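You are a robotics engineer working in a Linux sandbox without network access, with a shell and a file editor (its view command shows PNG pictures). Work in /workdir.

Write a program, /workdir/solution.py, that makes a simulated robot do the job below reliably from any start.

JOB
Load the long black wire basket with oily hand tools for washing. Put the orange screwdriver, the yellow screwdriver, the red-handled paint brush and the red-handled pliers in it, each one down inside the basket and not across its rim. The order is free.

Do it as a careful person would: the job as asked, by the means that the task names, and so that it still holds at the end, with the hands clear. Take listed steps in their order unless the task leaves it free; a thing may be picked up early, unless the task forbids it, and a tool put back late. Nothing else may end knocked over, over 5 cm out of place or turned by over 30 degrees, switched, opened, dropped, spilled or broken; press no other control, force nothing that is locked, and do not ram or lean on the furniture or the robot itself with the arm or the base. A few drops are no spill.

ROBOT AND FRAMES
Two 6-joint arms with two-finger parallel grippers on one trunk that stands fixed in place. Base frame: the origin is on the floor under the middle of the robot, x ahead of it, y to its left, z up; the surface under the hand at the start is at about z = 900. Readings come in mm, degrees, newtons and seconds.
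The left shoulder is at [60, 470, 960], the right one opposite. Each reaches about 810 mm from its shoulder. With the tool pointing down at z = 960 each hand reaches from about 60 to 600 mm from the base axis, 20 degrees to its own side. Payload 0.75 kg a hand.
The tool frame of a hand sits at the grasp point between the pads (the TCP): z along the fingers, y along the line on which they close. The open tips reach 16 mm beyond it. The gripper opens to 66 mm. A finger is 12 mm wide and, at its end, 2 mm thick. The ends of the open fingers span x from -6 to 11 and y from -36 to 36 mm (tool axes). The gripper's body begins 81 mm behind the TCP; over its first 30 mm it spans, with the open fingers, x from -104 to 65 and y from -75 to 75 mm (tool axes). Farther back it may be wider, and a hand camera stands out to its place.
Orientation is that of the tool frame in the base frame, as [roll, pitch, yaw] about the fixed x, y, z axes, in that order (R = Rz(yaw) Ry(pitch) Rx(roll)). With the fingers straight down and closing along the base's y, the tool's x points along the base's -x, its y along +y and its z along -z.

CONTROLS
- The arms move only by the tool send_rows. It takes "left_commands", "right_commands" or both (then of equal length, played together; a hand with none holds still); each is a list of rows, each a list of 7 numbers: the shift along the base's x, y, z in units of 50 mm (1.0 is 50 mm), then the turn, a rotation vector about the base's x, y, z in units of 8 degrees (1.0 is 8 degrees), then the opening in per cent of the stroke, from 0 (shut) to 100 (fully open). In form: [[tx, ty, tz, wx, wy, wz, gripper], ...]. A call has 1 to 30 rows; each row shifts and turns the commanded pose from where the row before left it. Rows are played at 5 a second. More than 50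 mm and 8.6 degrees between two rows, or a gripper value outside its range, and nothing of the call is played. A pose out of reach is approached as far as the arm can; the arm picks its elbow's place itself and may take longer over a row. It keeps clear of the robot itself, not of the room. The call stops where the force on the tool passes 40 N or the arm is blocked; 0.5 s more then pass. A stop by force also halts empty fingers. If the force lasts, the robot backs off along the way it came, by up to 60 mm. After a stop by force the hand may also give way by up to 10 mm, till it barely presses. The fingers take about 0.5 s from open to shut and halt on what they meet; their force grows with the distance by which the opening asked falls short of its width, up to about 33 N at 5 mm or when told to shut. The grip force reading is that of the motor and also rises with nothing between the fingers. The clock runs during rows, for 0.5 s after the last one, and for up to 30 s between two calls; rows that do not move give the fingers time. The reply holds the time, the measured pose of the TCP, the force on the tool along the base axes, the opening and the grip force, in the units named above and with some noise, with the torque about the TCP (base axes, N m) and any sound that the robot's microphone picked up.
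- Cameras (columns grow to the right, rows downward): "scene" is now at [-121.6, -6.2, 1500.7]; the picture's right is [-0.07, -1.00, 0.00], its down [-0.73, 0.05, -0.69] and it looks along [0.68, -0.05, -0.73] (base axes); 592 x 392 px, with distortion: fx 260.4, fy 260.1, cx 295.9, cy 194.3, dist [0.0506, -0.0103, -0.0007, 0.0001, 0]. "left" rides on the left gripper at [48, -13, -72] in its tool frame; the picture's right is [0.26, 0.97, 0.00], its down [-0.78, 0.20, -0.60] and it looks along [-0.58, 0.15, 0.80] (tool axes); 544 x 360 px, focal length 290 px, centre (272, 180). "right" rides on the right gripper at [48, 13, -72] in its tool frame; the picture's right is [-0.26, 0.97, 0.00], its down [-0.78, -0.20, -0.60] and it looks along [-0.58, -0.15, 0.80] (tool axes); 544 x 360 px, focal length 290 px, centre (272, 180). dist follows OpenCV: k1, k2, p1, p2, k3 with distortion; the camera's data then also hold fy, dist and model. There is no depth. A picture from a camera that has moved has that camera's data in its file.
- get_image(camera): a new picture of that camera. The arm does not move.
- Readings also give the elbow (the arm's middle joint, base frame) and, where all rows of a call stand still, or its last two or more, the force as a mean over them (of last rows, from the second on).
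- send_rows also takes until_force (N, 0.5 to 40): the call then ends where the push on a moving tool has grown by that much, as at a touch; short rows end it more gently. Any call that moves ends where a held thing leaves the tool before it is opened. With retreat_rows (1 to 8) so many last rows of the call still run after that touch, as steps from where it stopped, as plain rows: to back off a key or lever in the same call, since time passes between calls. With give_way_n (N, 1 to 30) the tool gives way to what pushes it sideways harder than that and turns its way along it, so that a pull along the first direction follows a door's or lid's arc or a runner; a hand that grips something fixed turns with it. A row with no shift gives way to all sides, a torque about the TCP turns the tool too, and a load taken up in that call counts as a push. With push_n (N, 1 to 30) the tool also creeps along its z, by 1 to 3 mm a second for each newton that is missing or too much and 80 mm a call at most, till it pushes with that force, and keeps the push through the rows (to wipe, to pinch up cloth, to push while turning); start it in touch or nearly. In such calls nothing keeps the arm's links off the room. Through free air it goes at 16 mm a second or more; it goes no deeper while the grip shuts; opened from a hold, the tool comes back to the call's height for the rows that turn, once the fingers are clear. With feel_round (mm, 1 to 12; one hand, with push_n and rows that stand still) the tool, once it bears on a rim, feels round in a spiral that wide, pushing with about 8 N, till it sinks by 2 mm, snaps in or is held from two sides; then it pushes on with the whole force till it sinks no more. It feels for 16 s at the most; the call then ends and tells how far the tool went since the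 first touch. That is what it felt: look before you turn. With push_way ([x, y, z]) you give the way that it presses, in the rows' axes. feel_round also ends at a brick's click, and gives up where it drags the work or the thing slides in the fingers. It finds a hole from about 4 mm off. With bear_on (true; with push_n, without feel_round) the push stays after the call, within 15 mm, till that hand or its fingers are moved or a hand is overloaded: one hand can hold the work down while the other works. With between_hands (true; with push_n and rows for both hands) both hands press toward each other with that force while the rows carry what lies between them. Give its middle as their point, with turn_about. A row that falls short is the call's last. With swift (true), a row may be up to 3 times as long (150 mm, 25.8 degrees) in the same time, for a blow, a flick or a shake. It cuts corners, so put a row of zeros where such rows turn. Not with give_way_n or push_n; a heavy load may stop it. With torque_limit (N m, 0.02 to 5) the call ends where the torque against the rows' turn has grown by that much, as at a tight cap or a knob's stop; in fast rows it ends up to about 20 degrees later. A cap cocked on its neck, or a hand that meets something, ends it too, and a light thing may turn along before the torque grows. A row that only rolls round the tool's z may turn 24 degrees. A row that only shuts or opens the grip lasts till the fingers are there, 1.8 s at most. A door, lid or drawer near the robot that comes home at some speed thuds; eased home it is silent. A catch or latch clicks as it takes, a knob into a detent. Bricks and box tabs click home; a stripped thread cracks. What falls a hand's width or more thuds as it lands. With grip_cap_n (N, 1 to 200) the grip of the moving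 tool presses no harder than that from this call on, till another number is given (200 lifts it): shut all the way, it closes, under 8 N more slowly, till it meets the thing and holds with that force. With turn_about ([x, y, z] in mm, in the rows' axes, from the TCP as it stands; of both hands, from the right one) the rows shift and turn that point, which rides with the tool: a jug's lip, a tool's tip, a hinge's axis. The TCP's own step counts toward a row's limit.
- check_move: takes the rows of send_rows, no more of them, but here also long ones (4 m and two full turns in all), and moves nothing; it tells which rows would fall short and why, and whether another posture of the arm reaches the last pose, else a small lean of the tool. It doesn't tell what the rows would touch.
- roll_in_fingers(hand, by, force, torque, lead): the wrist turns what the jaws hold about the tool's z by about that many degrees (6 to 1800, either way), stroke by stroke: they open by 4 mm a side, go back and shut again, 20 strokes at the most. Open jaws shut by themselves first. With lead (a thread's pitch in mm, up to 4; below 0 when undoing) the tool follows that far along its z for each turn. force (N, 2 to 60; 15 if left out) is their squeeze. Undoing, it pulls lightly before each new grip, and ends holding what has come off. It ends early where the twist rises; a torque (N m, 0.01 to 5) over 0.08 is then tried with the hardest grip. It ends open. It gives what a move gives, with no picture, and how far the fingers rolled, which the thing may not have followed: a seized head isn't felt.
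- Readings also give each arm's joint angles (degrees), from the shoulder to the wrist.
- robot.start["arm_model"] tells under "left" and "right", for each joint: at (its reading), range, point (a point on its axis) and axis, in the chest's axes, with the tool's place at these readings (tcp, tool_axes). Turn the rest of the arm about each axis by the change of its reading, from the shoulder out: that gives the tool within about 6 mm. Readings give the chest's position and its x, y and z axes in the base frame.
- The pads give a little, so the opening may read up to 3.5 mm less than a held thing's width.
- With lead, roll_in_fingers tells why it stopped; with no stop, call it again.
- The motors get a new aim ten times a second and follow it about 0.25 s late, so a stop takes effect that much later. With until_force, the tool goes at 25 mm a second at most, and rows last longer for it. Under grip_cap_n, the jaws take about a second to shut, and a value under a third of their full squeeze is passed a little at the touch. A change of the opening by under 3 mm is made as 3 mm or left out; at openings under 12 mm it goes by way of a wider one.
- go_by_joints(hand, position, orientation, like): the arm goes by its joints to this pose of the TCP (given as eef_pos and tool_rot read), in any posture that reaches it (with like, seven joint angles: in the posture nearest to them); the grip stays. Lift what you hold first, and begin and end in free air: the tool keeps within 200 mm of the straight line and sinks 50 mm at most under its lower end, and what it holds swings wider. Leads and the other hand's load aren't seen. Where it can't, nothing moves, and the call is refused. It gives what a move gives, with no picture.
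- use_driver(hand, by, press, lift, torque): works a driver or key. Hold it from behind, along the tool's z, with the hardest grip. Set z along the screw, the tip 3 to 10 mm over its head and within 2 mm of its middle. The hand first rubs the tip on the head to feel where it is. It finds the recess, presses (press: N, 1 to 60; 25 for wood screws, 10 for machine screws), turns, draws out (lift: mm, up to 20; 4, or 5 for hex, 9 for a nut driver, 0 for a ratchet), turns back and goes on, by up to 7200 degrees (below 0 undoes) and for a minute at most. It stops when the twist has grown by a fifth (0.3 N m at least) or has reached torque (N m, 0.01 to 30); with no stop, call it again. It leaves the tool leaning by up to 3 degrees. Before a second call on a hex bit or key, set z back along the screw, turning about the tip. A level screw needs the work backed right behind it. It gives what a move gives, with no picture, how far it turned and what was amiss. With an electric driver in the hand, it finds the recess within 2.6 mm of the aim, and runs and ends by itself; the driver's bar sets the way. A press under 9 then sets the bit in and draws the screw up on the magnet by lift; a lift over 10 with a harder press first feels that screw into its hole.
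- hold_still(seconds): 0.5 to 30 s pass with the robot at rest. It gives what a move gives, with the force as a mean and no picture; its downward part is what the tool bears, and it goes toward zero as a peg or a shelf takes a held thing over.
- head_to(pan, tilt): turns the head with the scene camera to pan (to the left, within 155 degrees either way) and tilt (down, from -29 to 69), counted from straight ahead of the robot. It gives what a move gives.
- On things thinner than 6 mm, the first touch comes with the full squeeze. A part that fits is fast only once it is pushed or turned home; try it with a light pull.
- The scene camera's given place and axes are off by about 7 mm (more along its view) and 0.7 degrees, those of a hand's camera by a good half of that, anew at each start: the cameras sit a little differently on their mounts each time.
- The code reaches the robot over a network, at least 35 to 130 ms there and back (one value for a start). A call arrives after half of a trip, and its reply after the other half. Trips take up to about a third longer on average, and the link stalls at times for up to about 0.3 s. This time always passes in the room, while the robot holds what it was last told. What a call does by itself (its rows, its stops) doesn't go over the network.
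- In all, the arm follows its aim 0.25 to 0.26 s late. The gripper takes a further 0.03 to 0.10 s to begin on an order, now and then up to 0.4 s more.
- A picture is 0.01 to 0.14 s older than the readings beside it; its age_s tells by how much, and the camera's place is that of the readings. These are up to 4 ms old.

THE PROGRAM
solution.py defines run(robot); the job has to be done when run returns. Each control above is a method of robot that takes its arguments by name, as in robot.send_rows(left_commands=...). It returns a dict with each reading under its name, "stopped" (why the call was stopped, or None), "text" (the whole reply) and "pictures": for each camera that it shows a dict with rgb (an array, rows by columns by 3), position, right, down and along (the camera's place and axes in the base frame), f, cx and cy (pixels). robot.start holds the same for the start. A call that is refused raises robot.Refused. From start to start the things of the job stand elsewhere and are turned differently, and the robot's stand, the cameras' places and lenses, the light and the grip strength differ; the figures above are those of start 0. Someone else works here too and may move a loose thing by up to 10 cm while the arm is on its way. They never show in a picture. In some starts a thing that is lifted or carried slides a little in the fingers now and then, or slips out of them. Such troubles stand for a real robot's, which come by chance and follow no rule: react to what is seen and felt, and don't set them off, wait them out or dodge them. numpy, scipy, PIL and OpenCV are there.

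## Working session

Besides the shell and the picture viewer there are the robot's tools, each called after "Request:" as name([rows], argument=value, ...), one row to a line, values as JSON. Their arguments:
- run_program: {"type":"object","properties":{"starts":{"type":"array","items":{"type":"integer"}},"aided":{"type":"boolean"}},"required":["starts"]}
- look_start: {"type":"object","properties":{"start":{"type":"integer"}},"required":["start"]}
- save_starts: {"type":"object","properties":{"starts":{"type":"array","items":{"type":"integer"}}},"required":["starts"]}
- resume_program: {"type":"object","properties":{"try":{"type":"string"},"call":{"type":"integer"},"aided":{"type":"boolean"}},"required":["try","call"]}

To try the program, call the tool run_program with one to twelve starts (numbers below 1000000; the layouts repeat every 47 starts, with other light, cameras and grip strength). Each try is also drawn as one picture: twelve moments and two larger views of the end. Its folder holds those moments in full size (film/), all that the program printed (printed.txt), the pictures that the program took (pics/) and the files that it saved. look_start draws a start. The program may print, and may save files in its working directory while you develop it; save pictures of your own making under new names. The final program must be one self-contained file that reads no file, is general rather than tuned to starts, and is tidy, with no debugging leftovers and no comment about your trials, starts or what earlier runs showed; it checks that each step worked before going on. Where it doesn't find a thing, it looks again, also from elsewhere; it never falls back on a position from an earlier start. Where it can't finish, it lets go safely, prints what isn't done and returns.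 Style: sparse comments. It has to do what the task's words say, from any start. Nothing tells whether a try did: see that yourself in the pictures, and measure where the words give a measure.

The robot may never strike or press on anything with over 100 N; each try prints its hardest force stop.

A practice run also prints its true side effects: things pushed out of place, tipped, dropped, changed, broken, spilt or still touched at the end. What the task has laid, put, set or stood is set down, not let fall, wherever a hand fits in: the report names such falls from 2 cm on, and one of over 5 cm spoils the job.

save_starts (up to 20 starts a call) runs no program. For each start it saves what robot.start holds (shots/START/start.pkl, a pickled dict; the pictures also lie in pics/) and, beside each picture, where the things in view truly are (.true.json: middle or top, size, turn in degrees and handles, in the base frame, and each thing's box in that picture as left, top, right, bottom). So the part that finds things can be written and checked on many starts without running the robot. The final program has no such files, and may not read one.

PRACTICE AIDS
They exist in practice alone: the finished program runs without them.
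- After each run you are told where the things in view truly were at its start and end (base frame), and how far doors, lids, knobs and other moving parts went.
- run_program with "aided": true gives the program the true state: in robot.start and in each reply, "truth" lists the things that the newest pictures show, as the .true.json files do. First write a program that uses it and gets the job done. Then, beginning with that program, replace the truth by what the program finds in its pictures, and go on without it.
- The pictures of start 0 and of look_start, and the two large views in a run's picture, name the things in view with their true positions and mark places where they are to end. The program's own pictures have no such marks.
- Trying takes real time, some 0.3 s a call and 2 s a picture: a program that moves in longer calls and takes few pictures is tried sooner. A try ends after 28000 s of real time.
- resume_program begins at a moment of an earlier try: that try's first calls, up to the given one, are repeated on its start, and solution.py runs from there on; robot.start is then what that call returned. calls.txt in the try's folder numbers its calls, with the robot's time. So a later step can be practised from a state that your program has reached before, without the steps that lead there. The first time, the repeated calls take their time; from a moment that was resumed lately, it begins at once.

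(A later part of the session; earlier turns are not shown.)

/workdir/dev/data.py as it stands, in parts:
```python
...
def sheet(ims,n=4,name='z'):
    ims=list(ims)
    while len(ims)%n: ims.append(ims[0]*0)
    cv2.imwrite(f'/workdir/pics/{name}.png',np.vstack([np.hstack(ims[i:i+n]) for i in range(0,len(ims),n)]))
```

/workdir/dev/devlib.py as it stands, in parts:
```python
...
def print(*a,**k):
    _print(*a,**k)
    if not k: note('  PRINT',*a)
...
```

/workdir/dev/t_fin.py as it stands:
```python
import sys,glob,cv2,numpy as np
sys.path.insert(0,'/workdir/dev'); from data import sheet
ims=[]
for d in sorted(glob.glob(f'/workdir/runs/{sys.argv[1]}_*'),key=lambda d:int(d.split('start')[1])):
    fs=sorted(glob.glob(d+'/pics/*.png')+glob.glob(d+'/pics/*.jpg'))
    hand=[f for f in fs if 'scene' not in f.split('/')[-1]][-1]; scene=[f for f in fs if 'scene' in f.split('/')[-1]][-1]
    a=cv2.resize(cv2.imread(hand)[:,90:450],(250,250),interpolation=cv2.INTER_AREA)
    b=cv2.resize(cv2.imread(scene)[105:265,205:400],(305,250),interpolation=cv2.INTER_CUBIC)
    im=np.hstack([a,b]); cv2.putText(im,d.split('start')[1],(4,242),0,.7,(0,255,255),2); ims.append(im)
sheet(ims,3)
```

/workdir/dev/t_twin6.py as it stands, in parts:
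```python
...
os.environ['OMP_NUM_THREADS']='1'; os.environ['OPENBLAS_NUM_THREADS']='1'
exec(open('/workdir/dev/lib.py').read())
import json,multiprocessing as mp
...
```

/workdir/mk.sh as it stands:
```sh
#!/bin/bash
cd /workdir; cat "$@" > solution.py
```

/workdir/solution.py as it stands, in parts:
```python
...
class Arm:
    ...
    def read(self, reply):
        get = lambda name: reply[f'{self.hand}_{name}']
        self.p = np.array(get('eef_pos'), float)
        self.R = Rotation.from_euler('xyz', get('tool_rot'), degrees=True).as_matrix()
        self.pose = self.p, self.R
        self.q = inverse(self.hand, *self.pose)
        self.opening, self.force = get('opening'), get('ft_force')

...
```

```bash
cd /workdir && ./mk.sh src/*.py && cp solution.py dev/final_v4.py && md5sum solution.py && diff dev/final_v3.py solution.py; python3 -c "
import ast;src=open('/workdir/solution.py').read();ast.parse(src);print(max(map(len,src.split('\n'))), 'open(' in src, 'truth' in src)"
```

```text
019c234f45f0dd6cc239400c4491e75d  solution.py
672a673,683
> def find_lying(view, forms, basket, low, high, *hints):
>     """The best sighting of any of a tool's forms. A handle of the pliers looks much like the brush's and is passed over."""
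>     find = lambda picture: best_of(find_tool(picture, form, basket, low, high, *hints) for form in forms)
>     seen = find(view)
>     if seen and BRUSH in forms:
>         pliers = find_tool(view, PLIERS, basket, seen.point[:2] - 150, seen.point[:2] + 150)
>         if pliers and pliers.score > (.55 if view.hand else .3):
>             return find(view.without(pliers.points(PLIERS), 7))
>     return seen
> 
> 
1292c1303
<         """The tool as it lies outside the basket, unless the other tool of its colour fits that place better."""
---
>         """The tool as it lies outside the basket, passing over the places where a hand has looked for it in vain."""
1294d1304
<         odds = lambda kind, s: s.score - .15 * (kind in self.lifted)
1296c1306
<             seen = find_tool(view, tool, self.basket, low, high)
---
>             seen = find_lying(view, [tool], self.basket, low, high)
1299,1307c1309
<             middle = seen.middle(tool)[:2]
<             if view.hand is None and any(length(middle - place) < 30 for kind, place in self.mirages if kind is tool):
<                 view = view.without(seen.points(tool), 7)
<                 continue
<             rivals = [(other, find_tool(view, other, self.basket, middle - 130, middle + 130))
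<                       for other in TOOLS if other is not tool and other.hues == tool.hues]
<             better = [(other, s) for other, s in rivals
<                       if s and odds(other, s) > odds(tool, seen) and length(s.middle(other)[:2] - middle) < 75]
<             if not better:
---
>             if view.hand or all(length(seen.middle(tool)[:2] - place) > 30 for kind, place in self.mirages if kind is tool):
1309c1311
<             view = view.without(better[0][1].points(better[0][0]), 7)
---
>             view = view.without(seen.points(tool), 7)
1346c1348
<         seen = best_of(find_tool(view, form, self.basket, low, high, yaws, lead.level, lead) for form in forms)
---
>         seen = find_lying(view, forms, self.basket, low, high, yaws, lead.level, lead)
132 False False
```

Request:
run_program(starts=[1451,1498,1290,1306,1320,1322,1312,1314,1315,309,310,311], aided=false)

```text
start 1451: the program ran to its end; ended at 418 s after 289 calls; force stops 0; side effects: none; picture: runs/060_start1451/film.png
truly, at the start (base frame, mm): orange screwdriver middle [336.0, -16.0, 920.0], turned -84.0 degrees; yellow screwdriver middle [365.0, -421.0, 913.0], turned -54.0 degrees; paint brush middle [430.0, 318.0, 908.0], turned -87.0 degrees; ring pliers middle [700.0, -598.0, 906.0], turned 15.0 degrees; hex key middle [454.0, -434.0, 902.0], turned -175.0 degrees; mesh basket middle [495.0, -80.0, 972.0], turned -90.0 degrees
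truly, at the end (base frame, mm): orange screwdriver middle [525.0, -53.0, 920.0], turned 90.0 degrees; yellow screwdriver middle [453.0, -91.0, 911.0], turned 95.0 degrees; paint brush middle [495.0, -13.0, 927.0], turned -94.0 degrees; ring pliers middle [498.0, -129.0, 940.0], turned 158.0 degrees; shift solenoid middle [522.0, -660.0, 1011.0], turned -158.0 degrees; shift solenoid middle [536.0, -692.0, 1011.0], turned -158.0 degrees; clutch drum middle [471.0, -759.0, 940.0], turned -90.0 degrees; valve body middle [504.0, -775.0, 1010.0], turned -158.0 degrees; shift solenoid middle [546.0, -720.0, 1011.0], turned -158.0 degrees; shift solenoid middle [556.0, -751.0, 1011.0], turned -158.0 degrees
truly, parts that move: tester on key slides from 0 (shut) to 2 (open) mm: -0 at the start, -0 to -0 on the way, -0 at the end; pliers handle turns from 0 (shut) to 24 (open) degrees: -0 at the start, -0 to 10.5 on the way, 2.6 at the end; test key slides from 0 (shut) to 2 (open) mm: -0 at the start, -0 to -0 on the way, -0 at the end; pump hub bush slides from 0 (shut) to 15 (open) mm: 0 at the start, 0 to 0 on the way, 0 at the end
All four tools are in the basket.

start 1498: the program ran to its end; ended at 398 s after 276 calls; force stops 0; side effects: none; picture: runs/060_start1498/film.png
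truly, at the start (base frame, mm): orange screwdriver middle [336.0, -16.0, 920.0], turned -84.0 degrees; mesh basket top [495.0, -80.0, 905.0], turned -90.0 degrees; yellow screwdriver middle [365.0, -420.0, 913.0], turned -54.0 degrees; paint brush middle [430.0, 318.0, 908.0], turned -87.0 degrees; ring pliers middle [700.0, -597.0, 906.0], turned 15.0 degrees; hex key middle [454.0, -434.0, 902.0], turned -175.0 degrees; shift solenoid middle [522.0, -660.0, 1011.0], turned -158.0 degrees; shift solenoid middle [536.0, -692.0, 1011.0], turned -158.0 degrees; shift solenoid middle [546.0, -720.0, 1011.0], turned -158.0 degrees; clutch drum middle [471.0, -759.0, 940.0], turned -90.0 degrees; valve body middle [504.0, -775.0, 1010.0], turned -158.0 degrees; shift solenoid middle [556.0, -751.0, 1011.0], turned -158.0 degrees; shift solenoid middle [568.0, -782.0, 1011.0], turned -158.0 degrees
truly, at the end (base frame, mm): orange screwdriver middle [530.0, -89.0, 922.0], turned 86.0 degrees; mesh basket top [496.0, -80.0, 905.0], turned -90.0 degrees; yellow screwdriver middle [499.0, -60.0, 915.0], turned 67.0 degrees; paint brush middle [499.0, -11.0, 921.0], turned -99.0 degrees; ring pliers middle [516.0, -93.0, 939.0], turned 172.0 degrees; shift solenoid middle [522.0, -660.0, 1011.0], turned -158.0 degrees; shift solenoid middle [536.0, -692.0, 1011.0], turned -158.0 degrees; clutch drum middle [471.0, -759.0, 940.0], turned -90.0 degrees; valve body middle [504.0, -775.0, 1010.0], turned -158.0 degrees; shift solenoid middle [546.0, -720.0, 1011.0], turned -158.0 degrees; shift solenoid middle [556.0, -751.0, 1011.0], turned -158.0 degrees; shift solenoid middle [568.0, -782.0, 1011.0], turned -158.0 degrees
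truly, parts that move: tester on key slides from 0 (shut) to 2 (open) mm: -0 at the start, -0 to -0 on the way, -0 at the end; bath heat key slides from 0 (shut) to 2 (open) mm: -0 at the start, -0 to -0 on the way, -0 at the end; test key slides from 0 (shut) to 2 (open) mm: -0 at the start, -0 to -0 on the way, -0 at the end; pliers handle turns from 0 (shut) to 24 (open) degrees: -0 at the start, -0 to 10.7 on the way, 5.3 at the end; pump hub bush slides from 0 (shut) to 15 (open) mm: 0 at the start, 0 to 0 on the way, 0 at the end
All four tools are in the basket.

start 1290: the program ran to its end; ended at 380 s after 276 calls; force stops 0; side effects: none; picture: runs/060_start1290/film.png
truly, at the start (base frame, mm): orange screwdriver middle [298.0, -24.0, 920.0], turned 76.0 degrees; mesh basket top [445.0, -80.0, 905.0], turned -90.0 degrees; yellow screwdriver middle [301.0, -352.0, 913.0], turned 90.0 degrees; paint brush middle [393.0, 244.0, 908.0], turned -163.0 degrees; ring pliers middle [633.0, -513.0, 906.0], turned 8.0 degrees; hex key middle [404.0, -434.0, 902.0], turned -175.0 degrees; shift solenoid middle [472.0, -660.0, 1011.0], turned -158.0 degrees; shift solenoid middle [486.0, -692.0, 1011.0], turned -158.0 degrees; shift solenoid middle [496.0, -720.0, 1011.0], turned -158.0 degrees; shift solenoid middle [506.0, -751.0, 1011.0], turned -158.0 degrees; valve body middle [454.0, -775.0, 1010.0], turned -158.0 degrees; clutch drum middle [421.0, -759.0, 940.0], turned -90.0 degrees; shift solenoid middle [518.0, -782.0, 1011.0], turned -158.0 degrees; funnel middle [580.0, 240.0, 962.0], turned -90.0 degrees; spacer sleeve middle [609.0, -323.0, 903.0], turned -90.0 degrees
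truly, at the end (base frame, mm): orange screwdriver middle [419.0, -123.0, 917.0], turned 88.0 degrees; mesh basket top [445.0, -80.0, 905.0], turned -90.0 degrees; yellow screwdriver middle [445.0, -79.0, 915.0], turned 93.0 degrees; paint brush middle [444.0, -34.0, 922.0], turned 97.0 degrees; ring pliers middle [451.0, -105.0, 940.0], turned 163.0 degrees; shift solenoid middle [472.0, -660.0, 1011.0], turned -158.0 degrees; shift solenoid middle [486.0, -692.0, 1011.0], turned -158.0 degrees; valve body middle [454.0, -775.0, 1010.0], turned -158.0 degrees; shift solenoid middle [496.0, -720.0, 1011.0], turned -158.0 degrees; clutch drum middle [421.0, -759.0, 940.0], turned -90.0 degrees; hex key middle [404.0, -434.0, 902.0], turned -175.0 degrees; shift solenoid middle [506.0, -751.0, 1011.0], turned -158.0 degrees; shift solenoid middle [518.0, -782.0, 1011.0], turned -158.0 degrees; shift solenoid middle [536.0, -838.0, 1011.0], turned -158.0 degrees
truly, parts that move: test key slides from 0 (shut) to 2 (open) mm: -0 at the start, -0 to -0 on the way, -0 at the end; tester on key slides from 0 (shut) to 2 (open) mm: -0 at the start, -0 to -0 on the way, -0 at the end; pliers handle turns from 0 (shut) to 24 (open) degrees: -0 at the start, -0 to 2.4 on the way, 2.4 at the end; bath heat key slides from 0 (shut) to 2 (open) mm: -0 at the start, -0 to -0 on the way, -0 at the end; bath start key slides from 0 (shut) to 2 (open) mm: -0 at the start, -0 to -0 on the way, -0 at the end
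All four tools are in the basket.

start 1306: the program ran to its end; ended at 403 s after 286 calls; force stops 1, the hardest at 40 N; side effects: none; picture: runs/060_start1306/film.png
truly, at the start (base frame, mm): orange screwdriver middle [312.0, -224.0, 920.0], turned 107.0 degrees; mesh basket top [445.0, -130.0, 905.0], turned -90.0 degrees; yellow screwdriver middle [333.0, -512.0, 913.0], turned 81.0 degrees; paint brush middle [292.0, 119.0, 908.0], turned 100.0 degrees; ring pliers middle [637.0, -529.0, 906.0], turned -27.0 degrees; hex key middle [404.0, -484.0, 902.0], turned -175.0 degrees; mesh basket middle [445.0, -130.0, 972.0], turned -90.0 degrees; pump hub bush middle [600.0, 690.0, 945.0], slid to 0.0 (shut 0.0, open 15.0); pump hub middle [600.0, 690.0, 920.0], turned -90.0 degrees; funnel middle [580.0, 190.0, 962.0], turned -90.0 degrees
truly, at the end (base frame, mm): orange screwdriver middle [470.0, -168.0, 918.0], turned 92.0 degrees; mesh basket top [446.0, -130.0, 905.0], turned -90.0 degrees; yellow screwdriver middle [438.0, -203.0, 917.0], turned -88.0 degrees; paint brush middle [456.0, -137.0, 935.0], turned 90.0 degrees; ring pliers middle [486.0, -102.0, 941.0], turned 83.0 degrees; shift solenoid middle [472.0, -710.0, 1011.0], turned -158.0 degrees; hex key middle [404.0, -484.0, 902.0], turned -175.0 degrees; shift solenoid middle [486.0, -742.0, 1011.0], turned -158.0 degrees; shift solenoid middle [496.0, -770.0, 1011.0], turned -158.0 degrees; clutch drum middle [421.0, -809.0, 940.0], turned -90.0 degrees; valve body middle [454.0, -825.0, 1010.0], turned -158.0 degrees; shift solenoid middle [506.0, -801.0, 1011.0], turned -158.0 degrees; shift solenoid middle [518.0, -832.0, 1011.0], turned -158.0 degrees
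truly, parts that move: pump hub bush slides from 0 (shut) to 15 (open) mm: 0 at the start, 0 to 0 on the way, 0 at the end; pliers handle turns from 0 (shut) to 24 (open) degrees: -0 at the start, -0 to 16.2 on the way, 16.2 at the end; test key slides from 0 (shut) to 2 (open) mm: -0 at the start, -0 to -0 on the way, -0 at the end; tester on key slides from 0 (shut) to 2 (open) mm: -0 at the start, -0 to -0 on the way, -0 at the end
All four tools are in the basket.

start 1320: the program ran to its end; ended at 382 s after 274 calls; force stops 1, the hardest at 40 N; side effects: none; picture: runs/060_start1320/film.png
truly, at the start (base frame, mm): orange screwdriver middle [295.0, -10.0, 920.0], turned -106.0 degrees; yellow screwdriver middle [289.0, -371.0, 913.0], turned 62.0 degrees; paint brush middle [388.0, 382.0, 908.0], turned 80.0 degrees; ring pliers middle [632.0, -418.0, 906.0], turned 161.0 degrees; shift solenoid middle [472.0, -610.0, 1011.0], turned -158.0 degrees; hex key middle [404.0, -384.0, 902.0], turned -175.0 degrees; shift solenoid middle [486.0, -642.0, 1011.0], turned -158.0 degrees; shift solenoid middle [496.0, -670.0, 1011.0], turned -158.0 degrees; valve body middle [454.0, -725.0, 1010.0], turned -158.0 degrees; shift solenoid middle [506.0, -701.0, 1011.0], turned -158.0 degrees; clutch drum middle [421.0, -709.0, 940.0], turned -90.0 degrees; shift solenoid middle [518.0, -732.0, 1011.0], turned -158.0 degrees; pliers handle middle [591.0, -391.0, 906.0], turned to -0.0 degrees (shut 0.0, open 24.0); funnel middle [580.0, 290.0, 962.0], turned -90.0 degrees; shift solenoid middle [536.0, -788.0, 1011.0], turned -158.0 degrees
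truly, at the end (base frame, mm): orange screwdriver middle [463.0, -99.0, 922.0], turned -86.0 degrees; yellow screwdriver middle [421.0, -66.0, 917.0], turned 100.0 degrees; paint brush middle [412.0, -144.0, 925.0], turned 94.0 degrees; ring pliers middle [438.0, -76.0, 926.0], turned -21.0 degrees; shift solenoid middle [472.0, -610.0, 1011.0], turned -158.0 degrees; shift solenoid middle [486.0, -642.0, 1011.0], turned -158.0 degrees; valve body middle [454.0, -725.0, 1010.0], turned -158.0 degrees; clutch drum middle [421.0, -709.0, 940.0], turned -90.0 degrees; shift solenoid middle [496.0, -670.0, 1011.0], turned -158.0 degrees; shift solenoid middle [506.0, -701.0, 1011.0], turned -158.0 degrees; shift solenoid middle [518.0, -732.0, 1011.0], turned -158.0 degrees; hex key middle [404.0, -384.0, 902.0], turned -175.0 degrees; shift solenoid middle [536.0, -788.0, 1011.0], turned -158.0 degrees
truly, parts that move: pliers handle turns from 0 (shut) to 24 (open) degrees: -0 at the start, -0 to 7.9 on the way, 7.9 at the end; tester on key slides from 0 (shut) to 2 (open) mm: -0 at the start, -0 to -0 on the way, -0 at the end; test key slides from 0 (shut) to 2 (open) mm: -0 at the start, -0 to -0 on the way, -0 at the end; bath heat key slides from 0 (shut) to 2 (open) mm: -0 at the start, -0 to -0 on the way, -0 at the end; bath start key slides from 0 (shut) to 2 (open) mm: -0 at the start, -0 to -0 on the way, -0 at the end; pump hub bush slides from 0 (shut) to 15 (open) mm: 0 at the start, 0 to 0 on the way, 0 at the end
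All four tools are in the basket.

start 1322: the program ran to its end; ended at 479 s after 331 calls; force stops 0; side effects: none; picture: runs/060_start1322/film.png
truly, at the start (base frame, mm): orange screwdriver middle [319.0, -34.0, 920.0], turned 99.0 degrees; yellow screwdriver middle [414.0, -249.0, 913.0], turned 93.0 degrees; paint brush middle [477.0, 294.0, 908.0], turned 97.0 degrees; ring pliers middle [605.0, -465.0, 906.0], turned -3.0 degrees; hex key middle [454.0, -434.0, 902.0], turned -175.0 degrees; shift solenoid middle [522.0, -660.0, 1011.0], turned -158.0 degrees; shift solenoid middle [546.0, -720.0, 1011.0], turned -158.0 degrees; clutch drum middle [471.0, -759.0, 940.0], turned -90.0 degrees; valve body middle [504.0, -775.0, 1010.0], turned -158.0 degrees; shift solenoid middle [556.0, -751.0, 1011.0], turned -158.0 degrees; pliers handle middle [652.0, -481.0, 906.0], turned to -0.0 degrees (shut 0.0, open 24.0); shift solenoid middle [568.0, -782.0, 1011.0], turned -158.0 degrees
truly, at the end (base frame, mm): orange screwdriver middle [514.0, -120.0, 912.0], turned 79.0 degrees; yellow screwdriver middle [492.0, -93.0, 915.0], turned 77.0 degrees; paint brush middle [498.0, -59.0, 927.0], turned 97.0 degrees; ring pliers middle [500.0, -121.0, 948.0], turned 162.0 degrees; shift solenoid middle [522.0, -660.0, 1011.0], turned -158.0 degrees; shift solenoid middle [536.0, -692.0, 1011.0], turned -158.0 degrees; clutch drum middle [471.0, -759.0, 940.0], turned -90.0 degrees; valve body middle [504.0, -775.0, 1010.0], turned -158.0 degrees; hex key middle [454.0, -434.0, 902.0], turned -175.0 degrees; shift solenoid middle [546.0, -720.0, 1011.0], turned -158.0 degrees; shift solenoid middle [556.0, -751.0, 1011.0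], turned -158.0 degrees
truly, parts that move: pliers handle turns from 0 (shut) to 24 (open) degrees: -0 at the start, -0 to 9.2 on the way, 0.6 at the end; bath heat key slides from 0 (shut) to 2 (open) mm: -0 at the start, -0 to -0 on the way, -0 at the end; bath start key slides from 0 (shut) to 2 (open) mm: -0 at the start, -0 to -0 on the way, -0 at the end; test key slides from 0 (shut) to 2 (open) mm: -0 at the start, -0 to -0 on the way, -0 at the end; tester on key slides from 0 (shut) to 2 (open) mm: -0 at the start, -0 to -0 on the way, -0 at the end; pump hub bush slides from 0 (shut) to 15 (open) mm: 0 at the start, 0 to 0 on the way, 0 at the end
orange screwdriver: stopped in row 9 (right hand): the held thing left the tool; the commanded pose is now the measured one
All four tools are in the basket.

start 1312: the program ran to its end; ended at 529 s after 374 calls; force stops 0; side effects: none; picture: runs/060_start1312/film.png
truly, at the start (base frame, mm): orange screwdriver middle [302.0, -111.0, 920.0], turned -114.0 degrees; mesh basket top [445.0, -130.0, 905.0], turned -90.0 degrees; yellow screwdriver middle [284.0, -386.0, 913.0], turned -88.0 degrees; paint brush middle [375.0, 274.0, 908.0], turned -27.0 degrees; ring pliers middle [733.0, -572.0, 906.0], turned 88.0 degrees; mesh basket middle [445.0, -130.0, 972.0], turned -90.0 degrees; hex key middle [404.0, -484.0, 902.0], turned -175.0 degrees; pump hub bush middle [600.0, 690.0, 945.0], slid to 0.0 (shut 0.0, open 15.0); pump hub middle [600.0, 690.0, 920.0], turned -90.0 degrees
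truly, at the end (base frame, mm): orange screwdriver middle [443.0, -133.0, 917.0], turned 101.0 degrees; mesh basket top [446.0, -130.0, 905.0], turned -90.0 degrees; yellow screwdriver middle [414.0, -108.0, 917.0], turned 98.0 degrees; paint brush middle [459.0, -61.0, 922.0], turned -84.0 degrees; ring pliers middle [419.0, -145.0, 938.0], turned -8.0 degrees; shift solenoid middle [472.0, -710.0, 1011.0], turned -158.0 degrees; hex key middle [404.0, -484.0, 902.0], turned -175.0 degrees; shift solenoid middle [486.0, -742.0, 1011.0], turned -158.0 degrees; shift solenoid middle [496.0, -770.0, 1011.0], turned -158.0 degrees; valve body middle [454.0, -825.0, 1010.0], turned -158.0 degrees; clutch drum middle [421.0, -809.0, 940.0], turned -90.0 degrees; shift solenoid middle [506.0, -801.0, 1011.0], turned -158.0 degrees; shift solenoid middle [518.0, -832.0, 1011.0], turned -158.0 degrees
truly, parts that move: pump hub bush slides from 0 (shut) to 15 (open) mm: 0 at the start, 0 to 0 on the way, 0 at the end; pliers handle turns from 0 (shut) to 24 (open) degrees: -0 at the start, -0 to 4.4 on the way, 3.8 at the end; test key slides from 0 (shut) to 2 (open) mm: -0 at the start, -0 to -0 on the way, -0 at the end; tester on key slides from 0 (shut) to 2 (open) mm: -0 at the start, -0 to -0 on the way, -0 at the end; bath heat key slides from 0 (shut) to 2 (open) mm: -0 at the start, -0 to -0 on the way, -0 at the end; sun gear bush slides from 0 (shut) to 15 (open) mm: 0 at the start, 0 to 0 on the way, 0 at the end
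pliers: stopped in row 8 (right hand): the held thing left the tool; the commanded pose is now the measured one
pliers: the bench was not felt
All four tools are in the basket.

start 1314: the program ran to its end; ended at 391 s after 276 calls; force stops 0; side effects: none; picture: runs/060_start1314/film.png
truly, at the start (base frame, mm): orange screwdriver middle [308.0, 25.0, 920.0], turned -88.0 degrees; mesh basket top [445.0, -80.0, 905.0], turned -90.0 degrees; yellow screwdriver middle [288.0, -383.0, 913.0], turned 131.0 degrees; paint brush middle [375.0, 251.0, 908.0], turned -27.0 degrees; ring pliers middle [551.0, -460.0, 906.0], turned 88.0 degrees; hex key middle [404.0, -434.0, 902.0], turned -175.0 degrees; shift solenoid middle [472.0, -660.0, 1011.0], turned -158.0 degrees; shift solenoid middle [486.0, -692.0, 1011.0], turned -158.0 degrees; shift solenoid middle [496.0, -720.0, 1011.0], turned -158.0 degrees; pliers handle middle [566.0, -413.0, 906.0], turned to -0.0 degrees (shut 0.0, open 24.0); shift solenoid middle [506.0, -751.0, 1011.0], turned -158.0 degrees; valve body middle [454.0, -775.0, 1010.0], turned -158.0 degrees; clutch drum middle [421.0, -759.0, 940.0], turned -90.0 degrees; funnel middle [580.0, 240.0, 962.0], turned -90.0 degrees
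truly, at the end (base frame, mm): orange screwdriver middle [481.0, -64.0, 920.0], turned 82.0 degrees; mesh basket top [446.0, -80.0, 905.0], turned -90.0 degrees; yellow screwdriver middle [409.0, -73.0, 915.0], turned 90.0 degrees; paint brush middle [443.0, -11.0, 919.0], turned -101.0 degrees; ring pliers middle [447.0, -85.0, 938.0], turned -22.0 degrees; shift solenoid middle [472.0, -660.0, 1011.0], turned -158.0 degrees; shift solenoid middle [486.0, -692.0, 1011.0], turned -158.0 degrees; valve body middle [454.0, -775.0, 1010.0], turned -158.0 degrees; shift solenoid middle [496.0, -720.0, 1011.0], turned -158.0 degrees; clutch drum middle [421.0, -759.0, 940.0], turned -90.0 degrees; shift solenoid middle [506.0, -751.0, 1011.0], turned -158.0 degrees; shift solenoid middle [518.0, -782.0, 1011.0], turned -158.0 degrees
truly, parts that move: pliers handle turns from 0 (shut) to 24 (open) degrees: -0 at the start, -0 to 5.4 on the way, 5.4 at the end; test key slides from 0 (shut) to 2 (open) mm: -0 at the start, -0 to -0 on the way, -0 at the end; tester on key slides from 0 (shut) to 2 (open) mm: -0 at the start, -0 to -0 on the way, -0 at the end; pump hub bush slides from 0 (shut) to 15 (open) mm: 0 at the start, 0 to 0 on the way, 0 at the end
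All four tools are in the basket.

start 1315: the program ran to its end; ended at 647 s after 470 calls; force stops 1, the hardest at 42 N; side effects: none; picture: runs/060_start1315/film.png
truly, at the start (base frame, mm): orange screwdriver middle [272.0, -55.0, 920.0], turned -103.0 degrees; mesh basket top [445.0, -80.0, 905.0], turned -90.0 degrees; yellow screwdriver middle [415.0, -330.0, 913.0], turned 178.0 degrees; paint brush middle [322.0, 274.0, 908.0], turned 104.0 degrees; ring pliers middle [755.0, -455.0, 906.0], turned 91.0 degrees; hex key middle [404.0, -434.0, 902.0], turned -175.0 degrees; shift solenoid middle [472.0, -660.0, 1011.0], turned -158.0 degrees; shift solenoid middle [486.0, -692.0, 1011.0], turned -158.0 degrees; shift solenoid middle [506.0, -751.0, 1011.0], turned -158.0 degrees; valve body middle [454.0, -775.0, 1010.0], turned -158.0 degrees; clutch drum middle [421.0, -759.0, 940.0], turned -90.0 degrees; shift solenoid middle [518.0, -782.0, 1011.0], turned -158.0 degrees; funnel middle [580.0, 240.0, 962.0], turned -90.0 degrees; spacer sleeve middle [609.0, -323.0, 903.0], turned -90.0 degrees
truly, at the end (base frame, mm): orange screwdriver middle [476.0, -54.0, 924.0], turned -84.0 degrees; mesh basket top [445.0, -80.0, 905.0], turned -90.0 degrees; yellow screwdriver middle [415.0, -56.0, 917.0], turned 99.0 degrees; paint brush middle [447.0, -86.0, 924.0], turned 96.0 degrees; ring pliers middle [420.0, -125.0, 930.0], turned -3.0 degrees; shift solenoid middle [472.0, -660.0, 1011.0], turned -158.0 degrees; shift solenoid middle [486.0, -692.0, 1011.0], turned -158.0 degrees; valve body middle [454.0, -775.0, 1010.0], turned -158.0 degrees; shift solenoid middle [496.0, -720.0, 1011.0], turned -158.0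 degrees; clutch drum middle [421.0, -759.0, 940.0], turned -90.0 degrees; hex key middle [404.0, -434.0, 902.0], turned -175.0 degrees; shift solenoid middle [506.0, -751.0, 1011.0], turned -158.0 degrees; shift solenoid middle [518.0, -782.0, 1011.0], turned -158.0 degrees; shift solenoid middle [536.0, -838.0, 1011.0], turned -158.0 degrees
truly, parts that move: pliers handle turns from 0 (shut) to 24 (open) degrees: -0 at the start, -0 to 7.9 on the way, 6.9 at the end; bath heat key slides from 0 (shut) to 2 (open) mm: -0 at the start, -0 to -0 on the way, -0 at the end; tester on key slides from 0 (shut) to 2 (open) mm: -0 at the start, -0 to -0 on the way, -0 at the end; test key slides from 0 (shut) to 2 (open) mm: -0 at the start, -0 to -0 on the way, -0 at the end; probe arm turns from -9 (shut) to 106 (open) degrees: 106 at the start, 106 to 106 on the way, 106 at the end; pump hub bush slides from 0 (shut) to 15 (open) mm: 0 at the start, 0 to 0 on the way, 0 at the end
yellow screwdriver: stopped in row 7 (right hand): the held thing left the tool; the commanded pose is now the measured one
orange screwdriver: stopped in row 8 (right hand): the held thing left the tool; the commanded pose is now the measured one
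pliers: a finger has not come down to the bench
All four tools are in the basket.

start 309: the program ran to its end; ended at 472 s after 302 calls; force stops 0; side effects: none; picture: runs/060_start309/film.png
truly, at the start (base frame, mm): orange screwdriver middle [333.0, 46.0, 920.0], turned -86.0 degrees; mesh basket top [472.0, -46.0, 905.0], turned -89.0 degrees; yellow screwdriver middle [307.0, -452.0, 913.0], turned -89.0 degrees; paint brush middle [367.0, 252.0, 908.0], turned 179.0 degrees; ring pliers middle [600.0, -461.0, 906.0], turned 87.0 degrees; hex key middle [454.0, -434.0, 902.0], turned -175.0 degrees; mesh basket middle [472.0, -46.0, 972.0], turned -89.0 degrees
truly, at the end (base frame, mm): orange screwdriver middle [508.0, -38.0, 920.0], turned 83.0 degrees; mesh basket top [472.0, -46.0, 905.0], turned -89.0 degrees; paint brush middle [449.0, -55.0, 922.0], turned 85.0 degrees; ring pliers middle [483.0, -70.0, 937.0], turned -6.0 degrees; shift solenoid middle [522.0, -660.0, 1011.0], turned -158.0 degrees; shift solenoid middle [536.0, -692.0, 1011.0], turned -158.0 degrees; clutch drum middle [471.0, -759.0, 940.0], turned -90.0 degrees; valve body middle [504.0, -775.0, 1010.0], turned -158.0 degrees; shift solenoid middle [546.0, -720.0, 1011.0], turned -158.0 degrees; hex key middle [454.0, -434.0, 902.0], turned -175.0 degrees; shift solenoid middle [556.0, -751.0, 1011.0], turned -158.0 degrees; shift solenoid middle [568.0, -782.0, 1011.0], turned -158.0 degrees
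truly, parts that move: pliers handle turns from 0 (shut) to 24 (open) degrees: -0 at the start, -0 to 19.2 on the way, 19.2 at the end; bath heat key slides from 0 (shut) to 2 (open) mm: -0 at the start, -0 to -0 on the way, -0 at the end; tester on key slides from 0 (shut) to 2 (open) mm: -0 at the start, -0 to -0 on the way, -0 at the end; test key slides from 0 (shut) to 2 (open) mm: -0 at the start, -0 to -0 on the way, -0 at the end; pump hub bush slides from 0 (shut) to 15 (open) mm: 0 at the start, 0 to 0 on the way, 0 at the end; bath start key slides from 0 (shut) to 2 (open) mm: -0 at the start, -0 to -0 on the way, -0 at the end
paint brush: it is no longer under the hand
All four tools are in the basket.

start 310: the program ran to its end; ended at 522 s after 343 calls; force stops 0; side effects: none; picture: runs/060_start310/film.png
truly, at the start (base frame, mm): orange screwdriver middle [313.0, -72.0, 920.0], turned -81.0 degrees; yellow screwdriver middle [329.0, -372.0, 913.0], turned -111.0 degrees; paint brush middle [405.0, 234.0, 908.0], turned 53.0 degrees; ring pliers middle [628.0, -518.0, 906.0], turned -171.0 degrees; mesh basket middle [463.0, -176.0, 972.0], turned -92.0 degrees; hex key middle [454.0, -484.0, 902.0], turned -175.0 degrees
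truly, at the end (base frame, mm): orange screwdriver middle [428.0, -151.0, 920.0], turned 90.0 degrees; yellow screwdriver middle [476.0, -178.0, 915.0], turned 90.0 degrees; paint brush middle [486.0, -173.0, 928.0], turned 93.0 degrees; ring pliers middle [463.0, -176.0, 928.0], turned -10.0 degrees; shift solenoid middle [522.0, -710.0, 1011.0], turned -158.0 degrees; hex key middle [454.0, -484.0, 902.0], turned -175.0 degrees; shift solenoid middle [536.0, -742.0, 1011.0], turned -158.0 degrees; clutch drum middle [471.0, -809.0, 940.0], turned -90.0 degrees; shift solenoid middle [546.0, -770.0, 1011.0], turned -158.0 degrees; valve body middle [504.0, -825.0, 1010.0], turned -158.0 degrees; shift solenoid middle [556.0, -801.0, 1011.0], turned -158.0 degrees
truly, parts that move: pliers handle turns from 0 (shut) to 24 (open) degrees: -0 at the start, -0 to 13.2 on the way, 13.2 at the end; bath start key slides from 0 (shut) to 2 (open) mm: -0 at the start, -0 to -0 on the way, -0 at the end; bath heat key slides from 0 (shut) to 2 (open) mm: -0 at the start, -0 to -0 on the way, -0 at the end; pump hub bush slides from 0 (shut) to 15 (open) mm: 0 at the start, 0 to 0 on the way, 0 at the end; tester on key slides from 0 (shut) to 2 (open) mm: -0 at the start, -0 to -0 on the way, -0 at the end; test key slides from 0 (shut) to 2 (open) mm: -0 at the start, -0 to -0 on the way, -0 at the end
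paint brush: the basket is out of reach with this hold
paint brush: it is no longer under the hand
All four tools are in the basket.

start 311: the program ran to its end; ended at 458 s after 300 calls; force stops 0; side effects: none; picture: runs/060_start311/film.png
truly, at the start (base frame, mm): orange screwdriver middle [307.0, 126.0, 920.0], turned -81.0 degrees; yellow screwdriver middle [333.0, -310.0, 913.0], turned -175.0 degrees; paint brush middle [344.0, 335.0, 908.0], turned 177.0 degrees; ring pliers middle [554.0, -478.0, 906.0], turned -106.0 degrees; shift solenoid middle [472.0, -610.0, 1011.0], turned -158.0 degrees; hex key middle [404.0, -384.0, 902.0], turned -175.0 degrees; shift solenoid middle [486.0, -642.0, 1011.0], turned -158.0 degrees; shift solenoid middle [496.0, -670.0, 1011.0], turned -158.0 degrees; pliers handle middle [528.0, -521.0, 906.0], turned to -0.0 degrees (shut 0.0, open 24.0); valve body middle [454.0, -725.0, 1010.0], turned -158.0 degrees; shift solenoid middle [506.0, -701.0, 1011.0], turned -158.0 degrees; clutch drum middle [421.0, -709.0, 940.0], turned -90.0 degrees; shift solenoid middle [518.0, -732.0, 1011.0], turned -158.0 degrees; funnel middle [580.0, 290.0, 962.0], turned -90.0 degrees; shift solenoid middle [536.0, -788.0, 1011.0], turned -158.0 degrees
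truly, at the end (base frame, mm): orange screwdriver middle [440.0, -82.0, 917.0], turned -87.0 degrees; yellow screwdriver middle [480.0, -92.0, 914.0], turned -89.0 degrees; paint brush middle [469.0, -11.0, 938.0], turned 96.0 degrees; ring pliers middle [461.0, -96.0, 940.0], turned 164.0 degrees; shift solenoid middle [472.0, -610.0, 1011.0], turned -158.0 degrees; shift solenoid middle [486.0, -642.0, 1011.0], turned -158.0 degrees; valve body middle [454.0, -725.0, 1010.0], turned -158.0 degrees; clutch drum middle [421.0, -709.0, 940.0], turned -90.0 degrees; shift solenoid middle [496.0, -670.0, 1011.0], turned -158.0 degrees; shift solenoid middle [506.0, -701.0, 1011.0], turned -158.0 degrees; shift solenoid middle [518.0, -732.0, 1011.0], turned -158.0 degrees; shift solenoid middle [536.0, -788.0, 1011.0], turned -158.0 degrees
truly, parts that move: pliers handle turns from 0 (shut) to 24 (open) degrees: -0 at the start, -0 to -0 on the way, -0 at the end; tester on key slides from 0 (shut) to 2 (open) mm: -0 at the start, -0 to -0 on the way, -0 at the end; test key slides from 0 (shut) to 2 (open) mm: -0 at the start, -0 to -0 on the way, -0 at the end; pump hub bush slides from 0 (shut) to 15 (open) mm: 0 at the start, 0 to 0 on the way, 0 at the end
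yellow screwdriver: it is no longer under the hand
All four tools are in the basket.
```

```bash
cd /workdir && python3 dev/t_fin.py 060
```

```text
(no output)
```

View /workdir/pics/z.png

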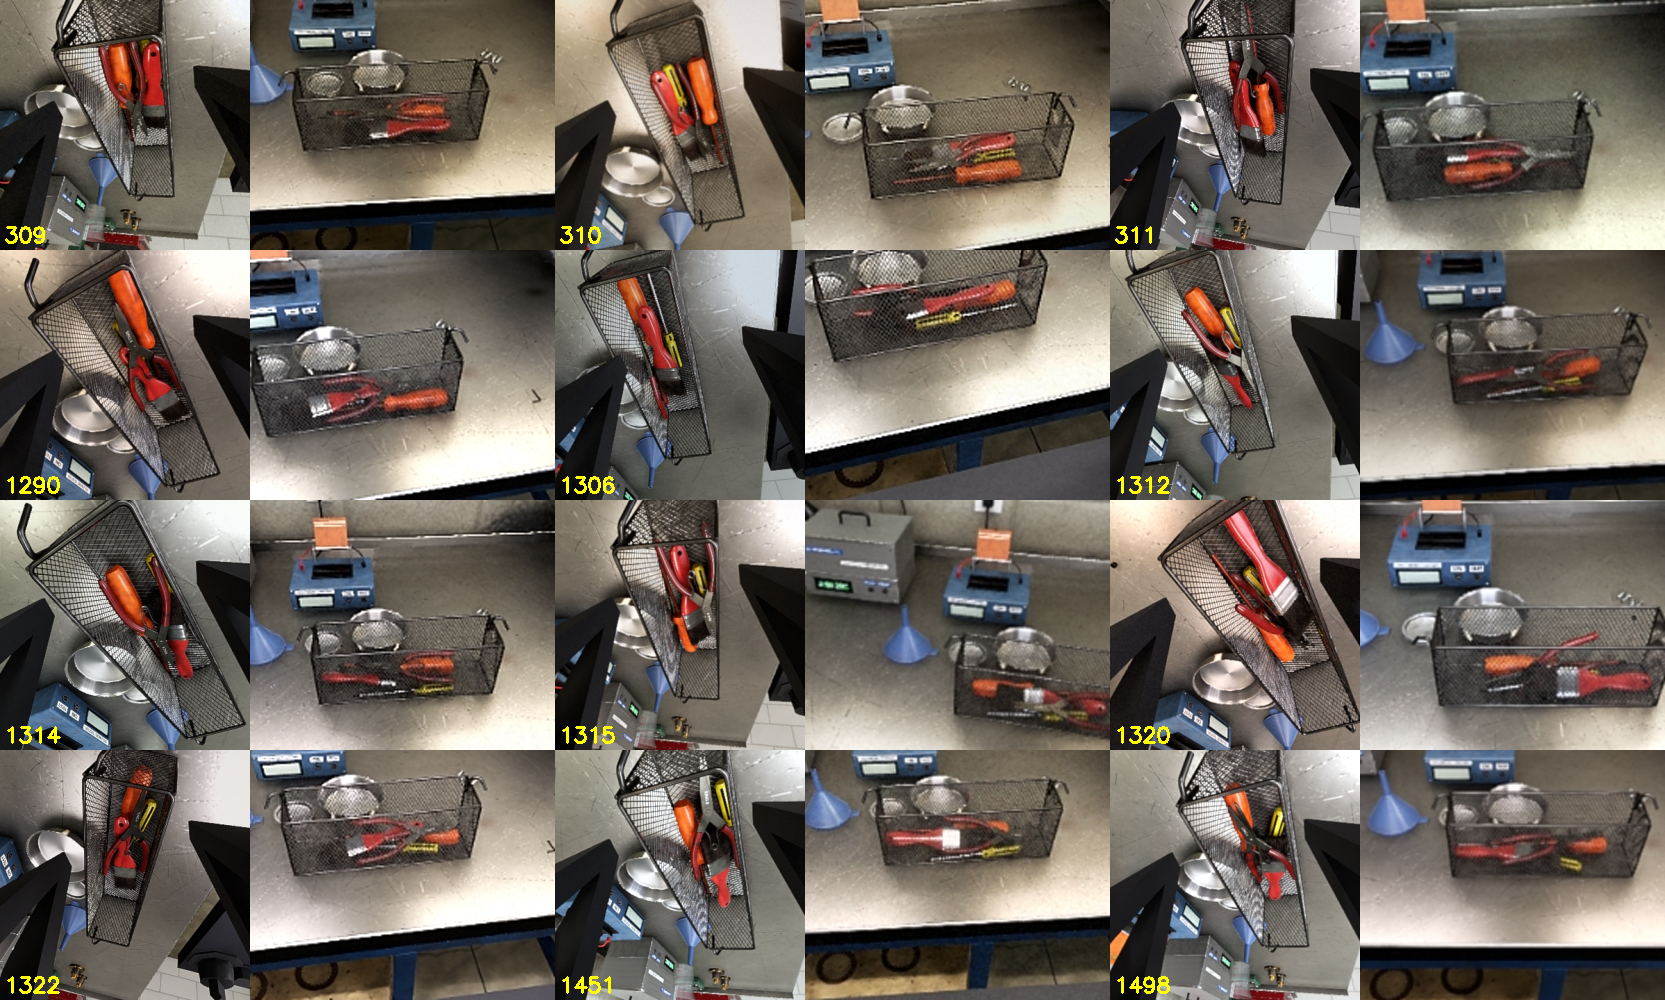

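```bash
cd /workdir && python3 - <<'E'
import sys,glob,cv2,numpy as np
sys.path.insert(0,'/workdir/dev'); from data import sheet
fs=sorted(glob.glob('runs/060_start309/film/*.png'))
ims=[]
for f in [fs[i] for i in (3,5,7,9,11)]:
    im=cv2.imread(f); h,w=im.shape[:2]
    im=cv2.resize(im[int(h*.25):int(h*.62),int(w*.3):int(w*.72)],(600,350),interpolation=cv2.INTER_CUBIC); cv2.putText(im,f.split('/')[-1],(4,340),0,.7,(0,255,255),2); ims.append(im)
hs=[f for f in sorted(glob.glob('runs/060_start309/pics/*.png')) if 'scene' not in f][-1]
im=cv2.imread(hs)[20:230,130:490]; ims.append(cv2.resize(im,(600,350),interpolation=cv2.INTER_CUBIC))
sheet(ims,2)
E
```

```text
(no output)
```

View /workdir/pics/z.png

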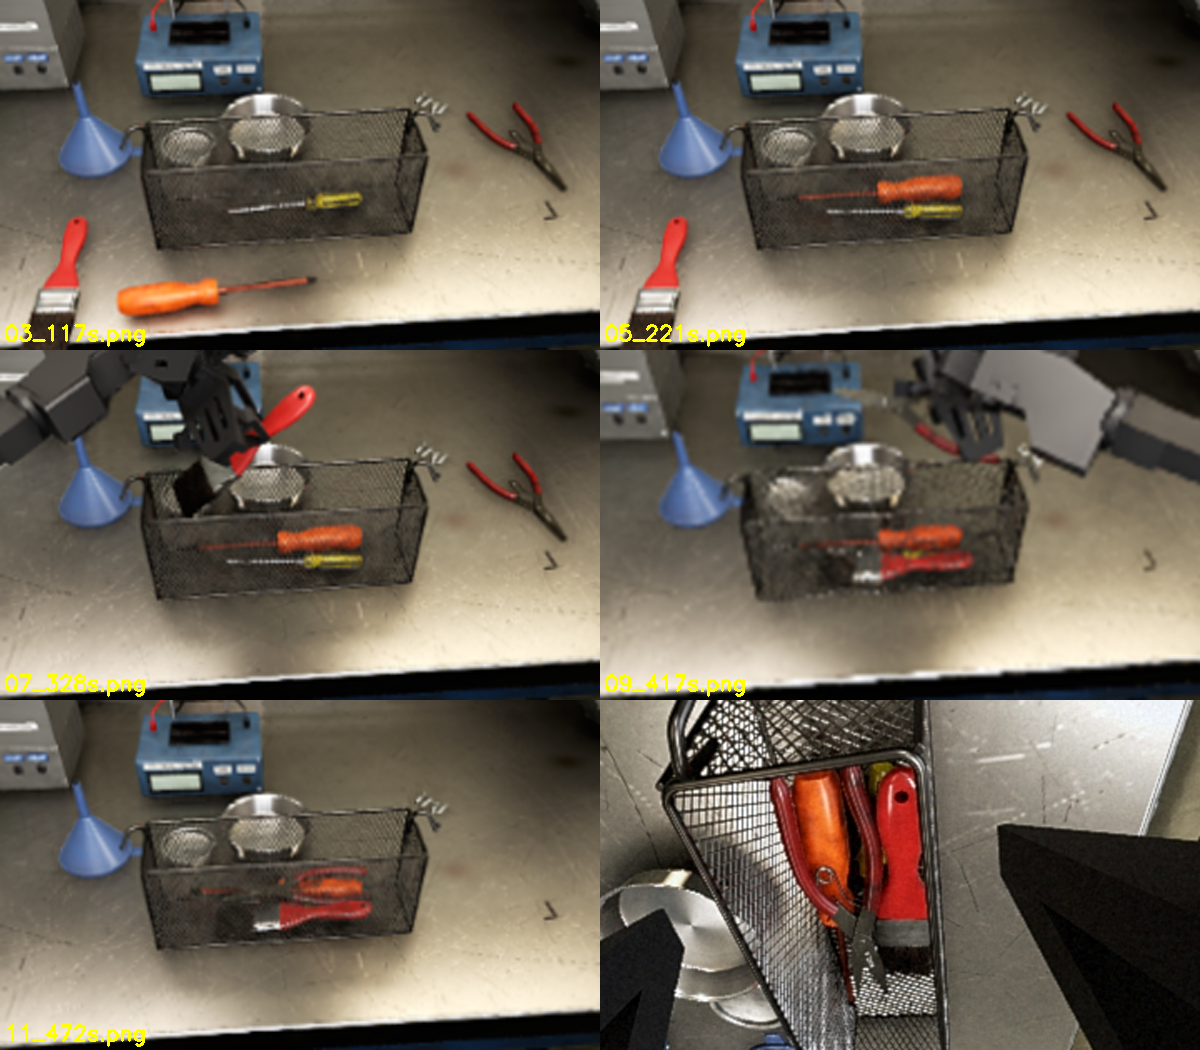

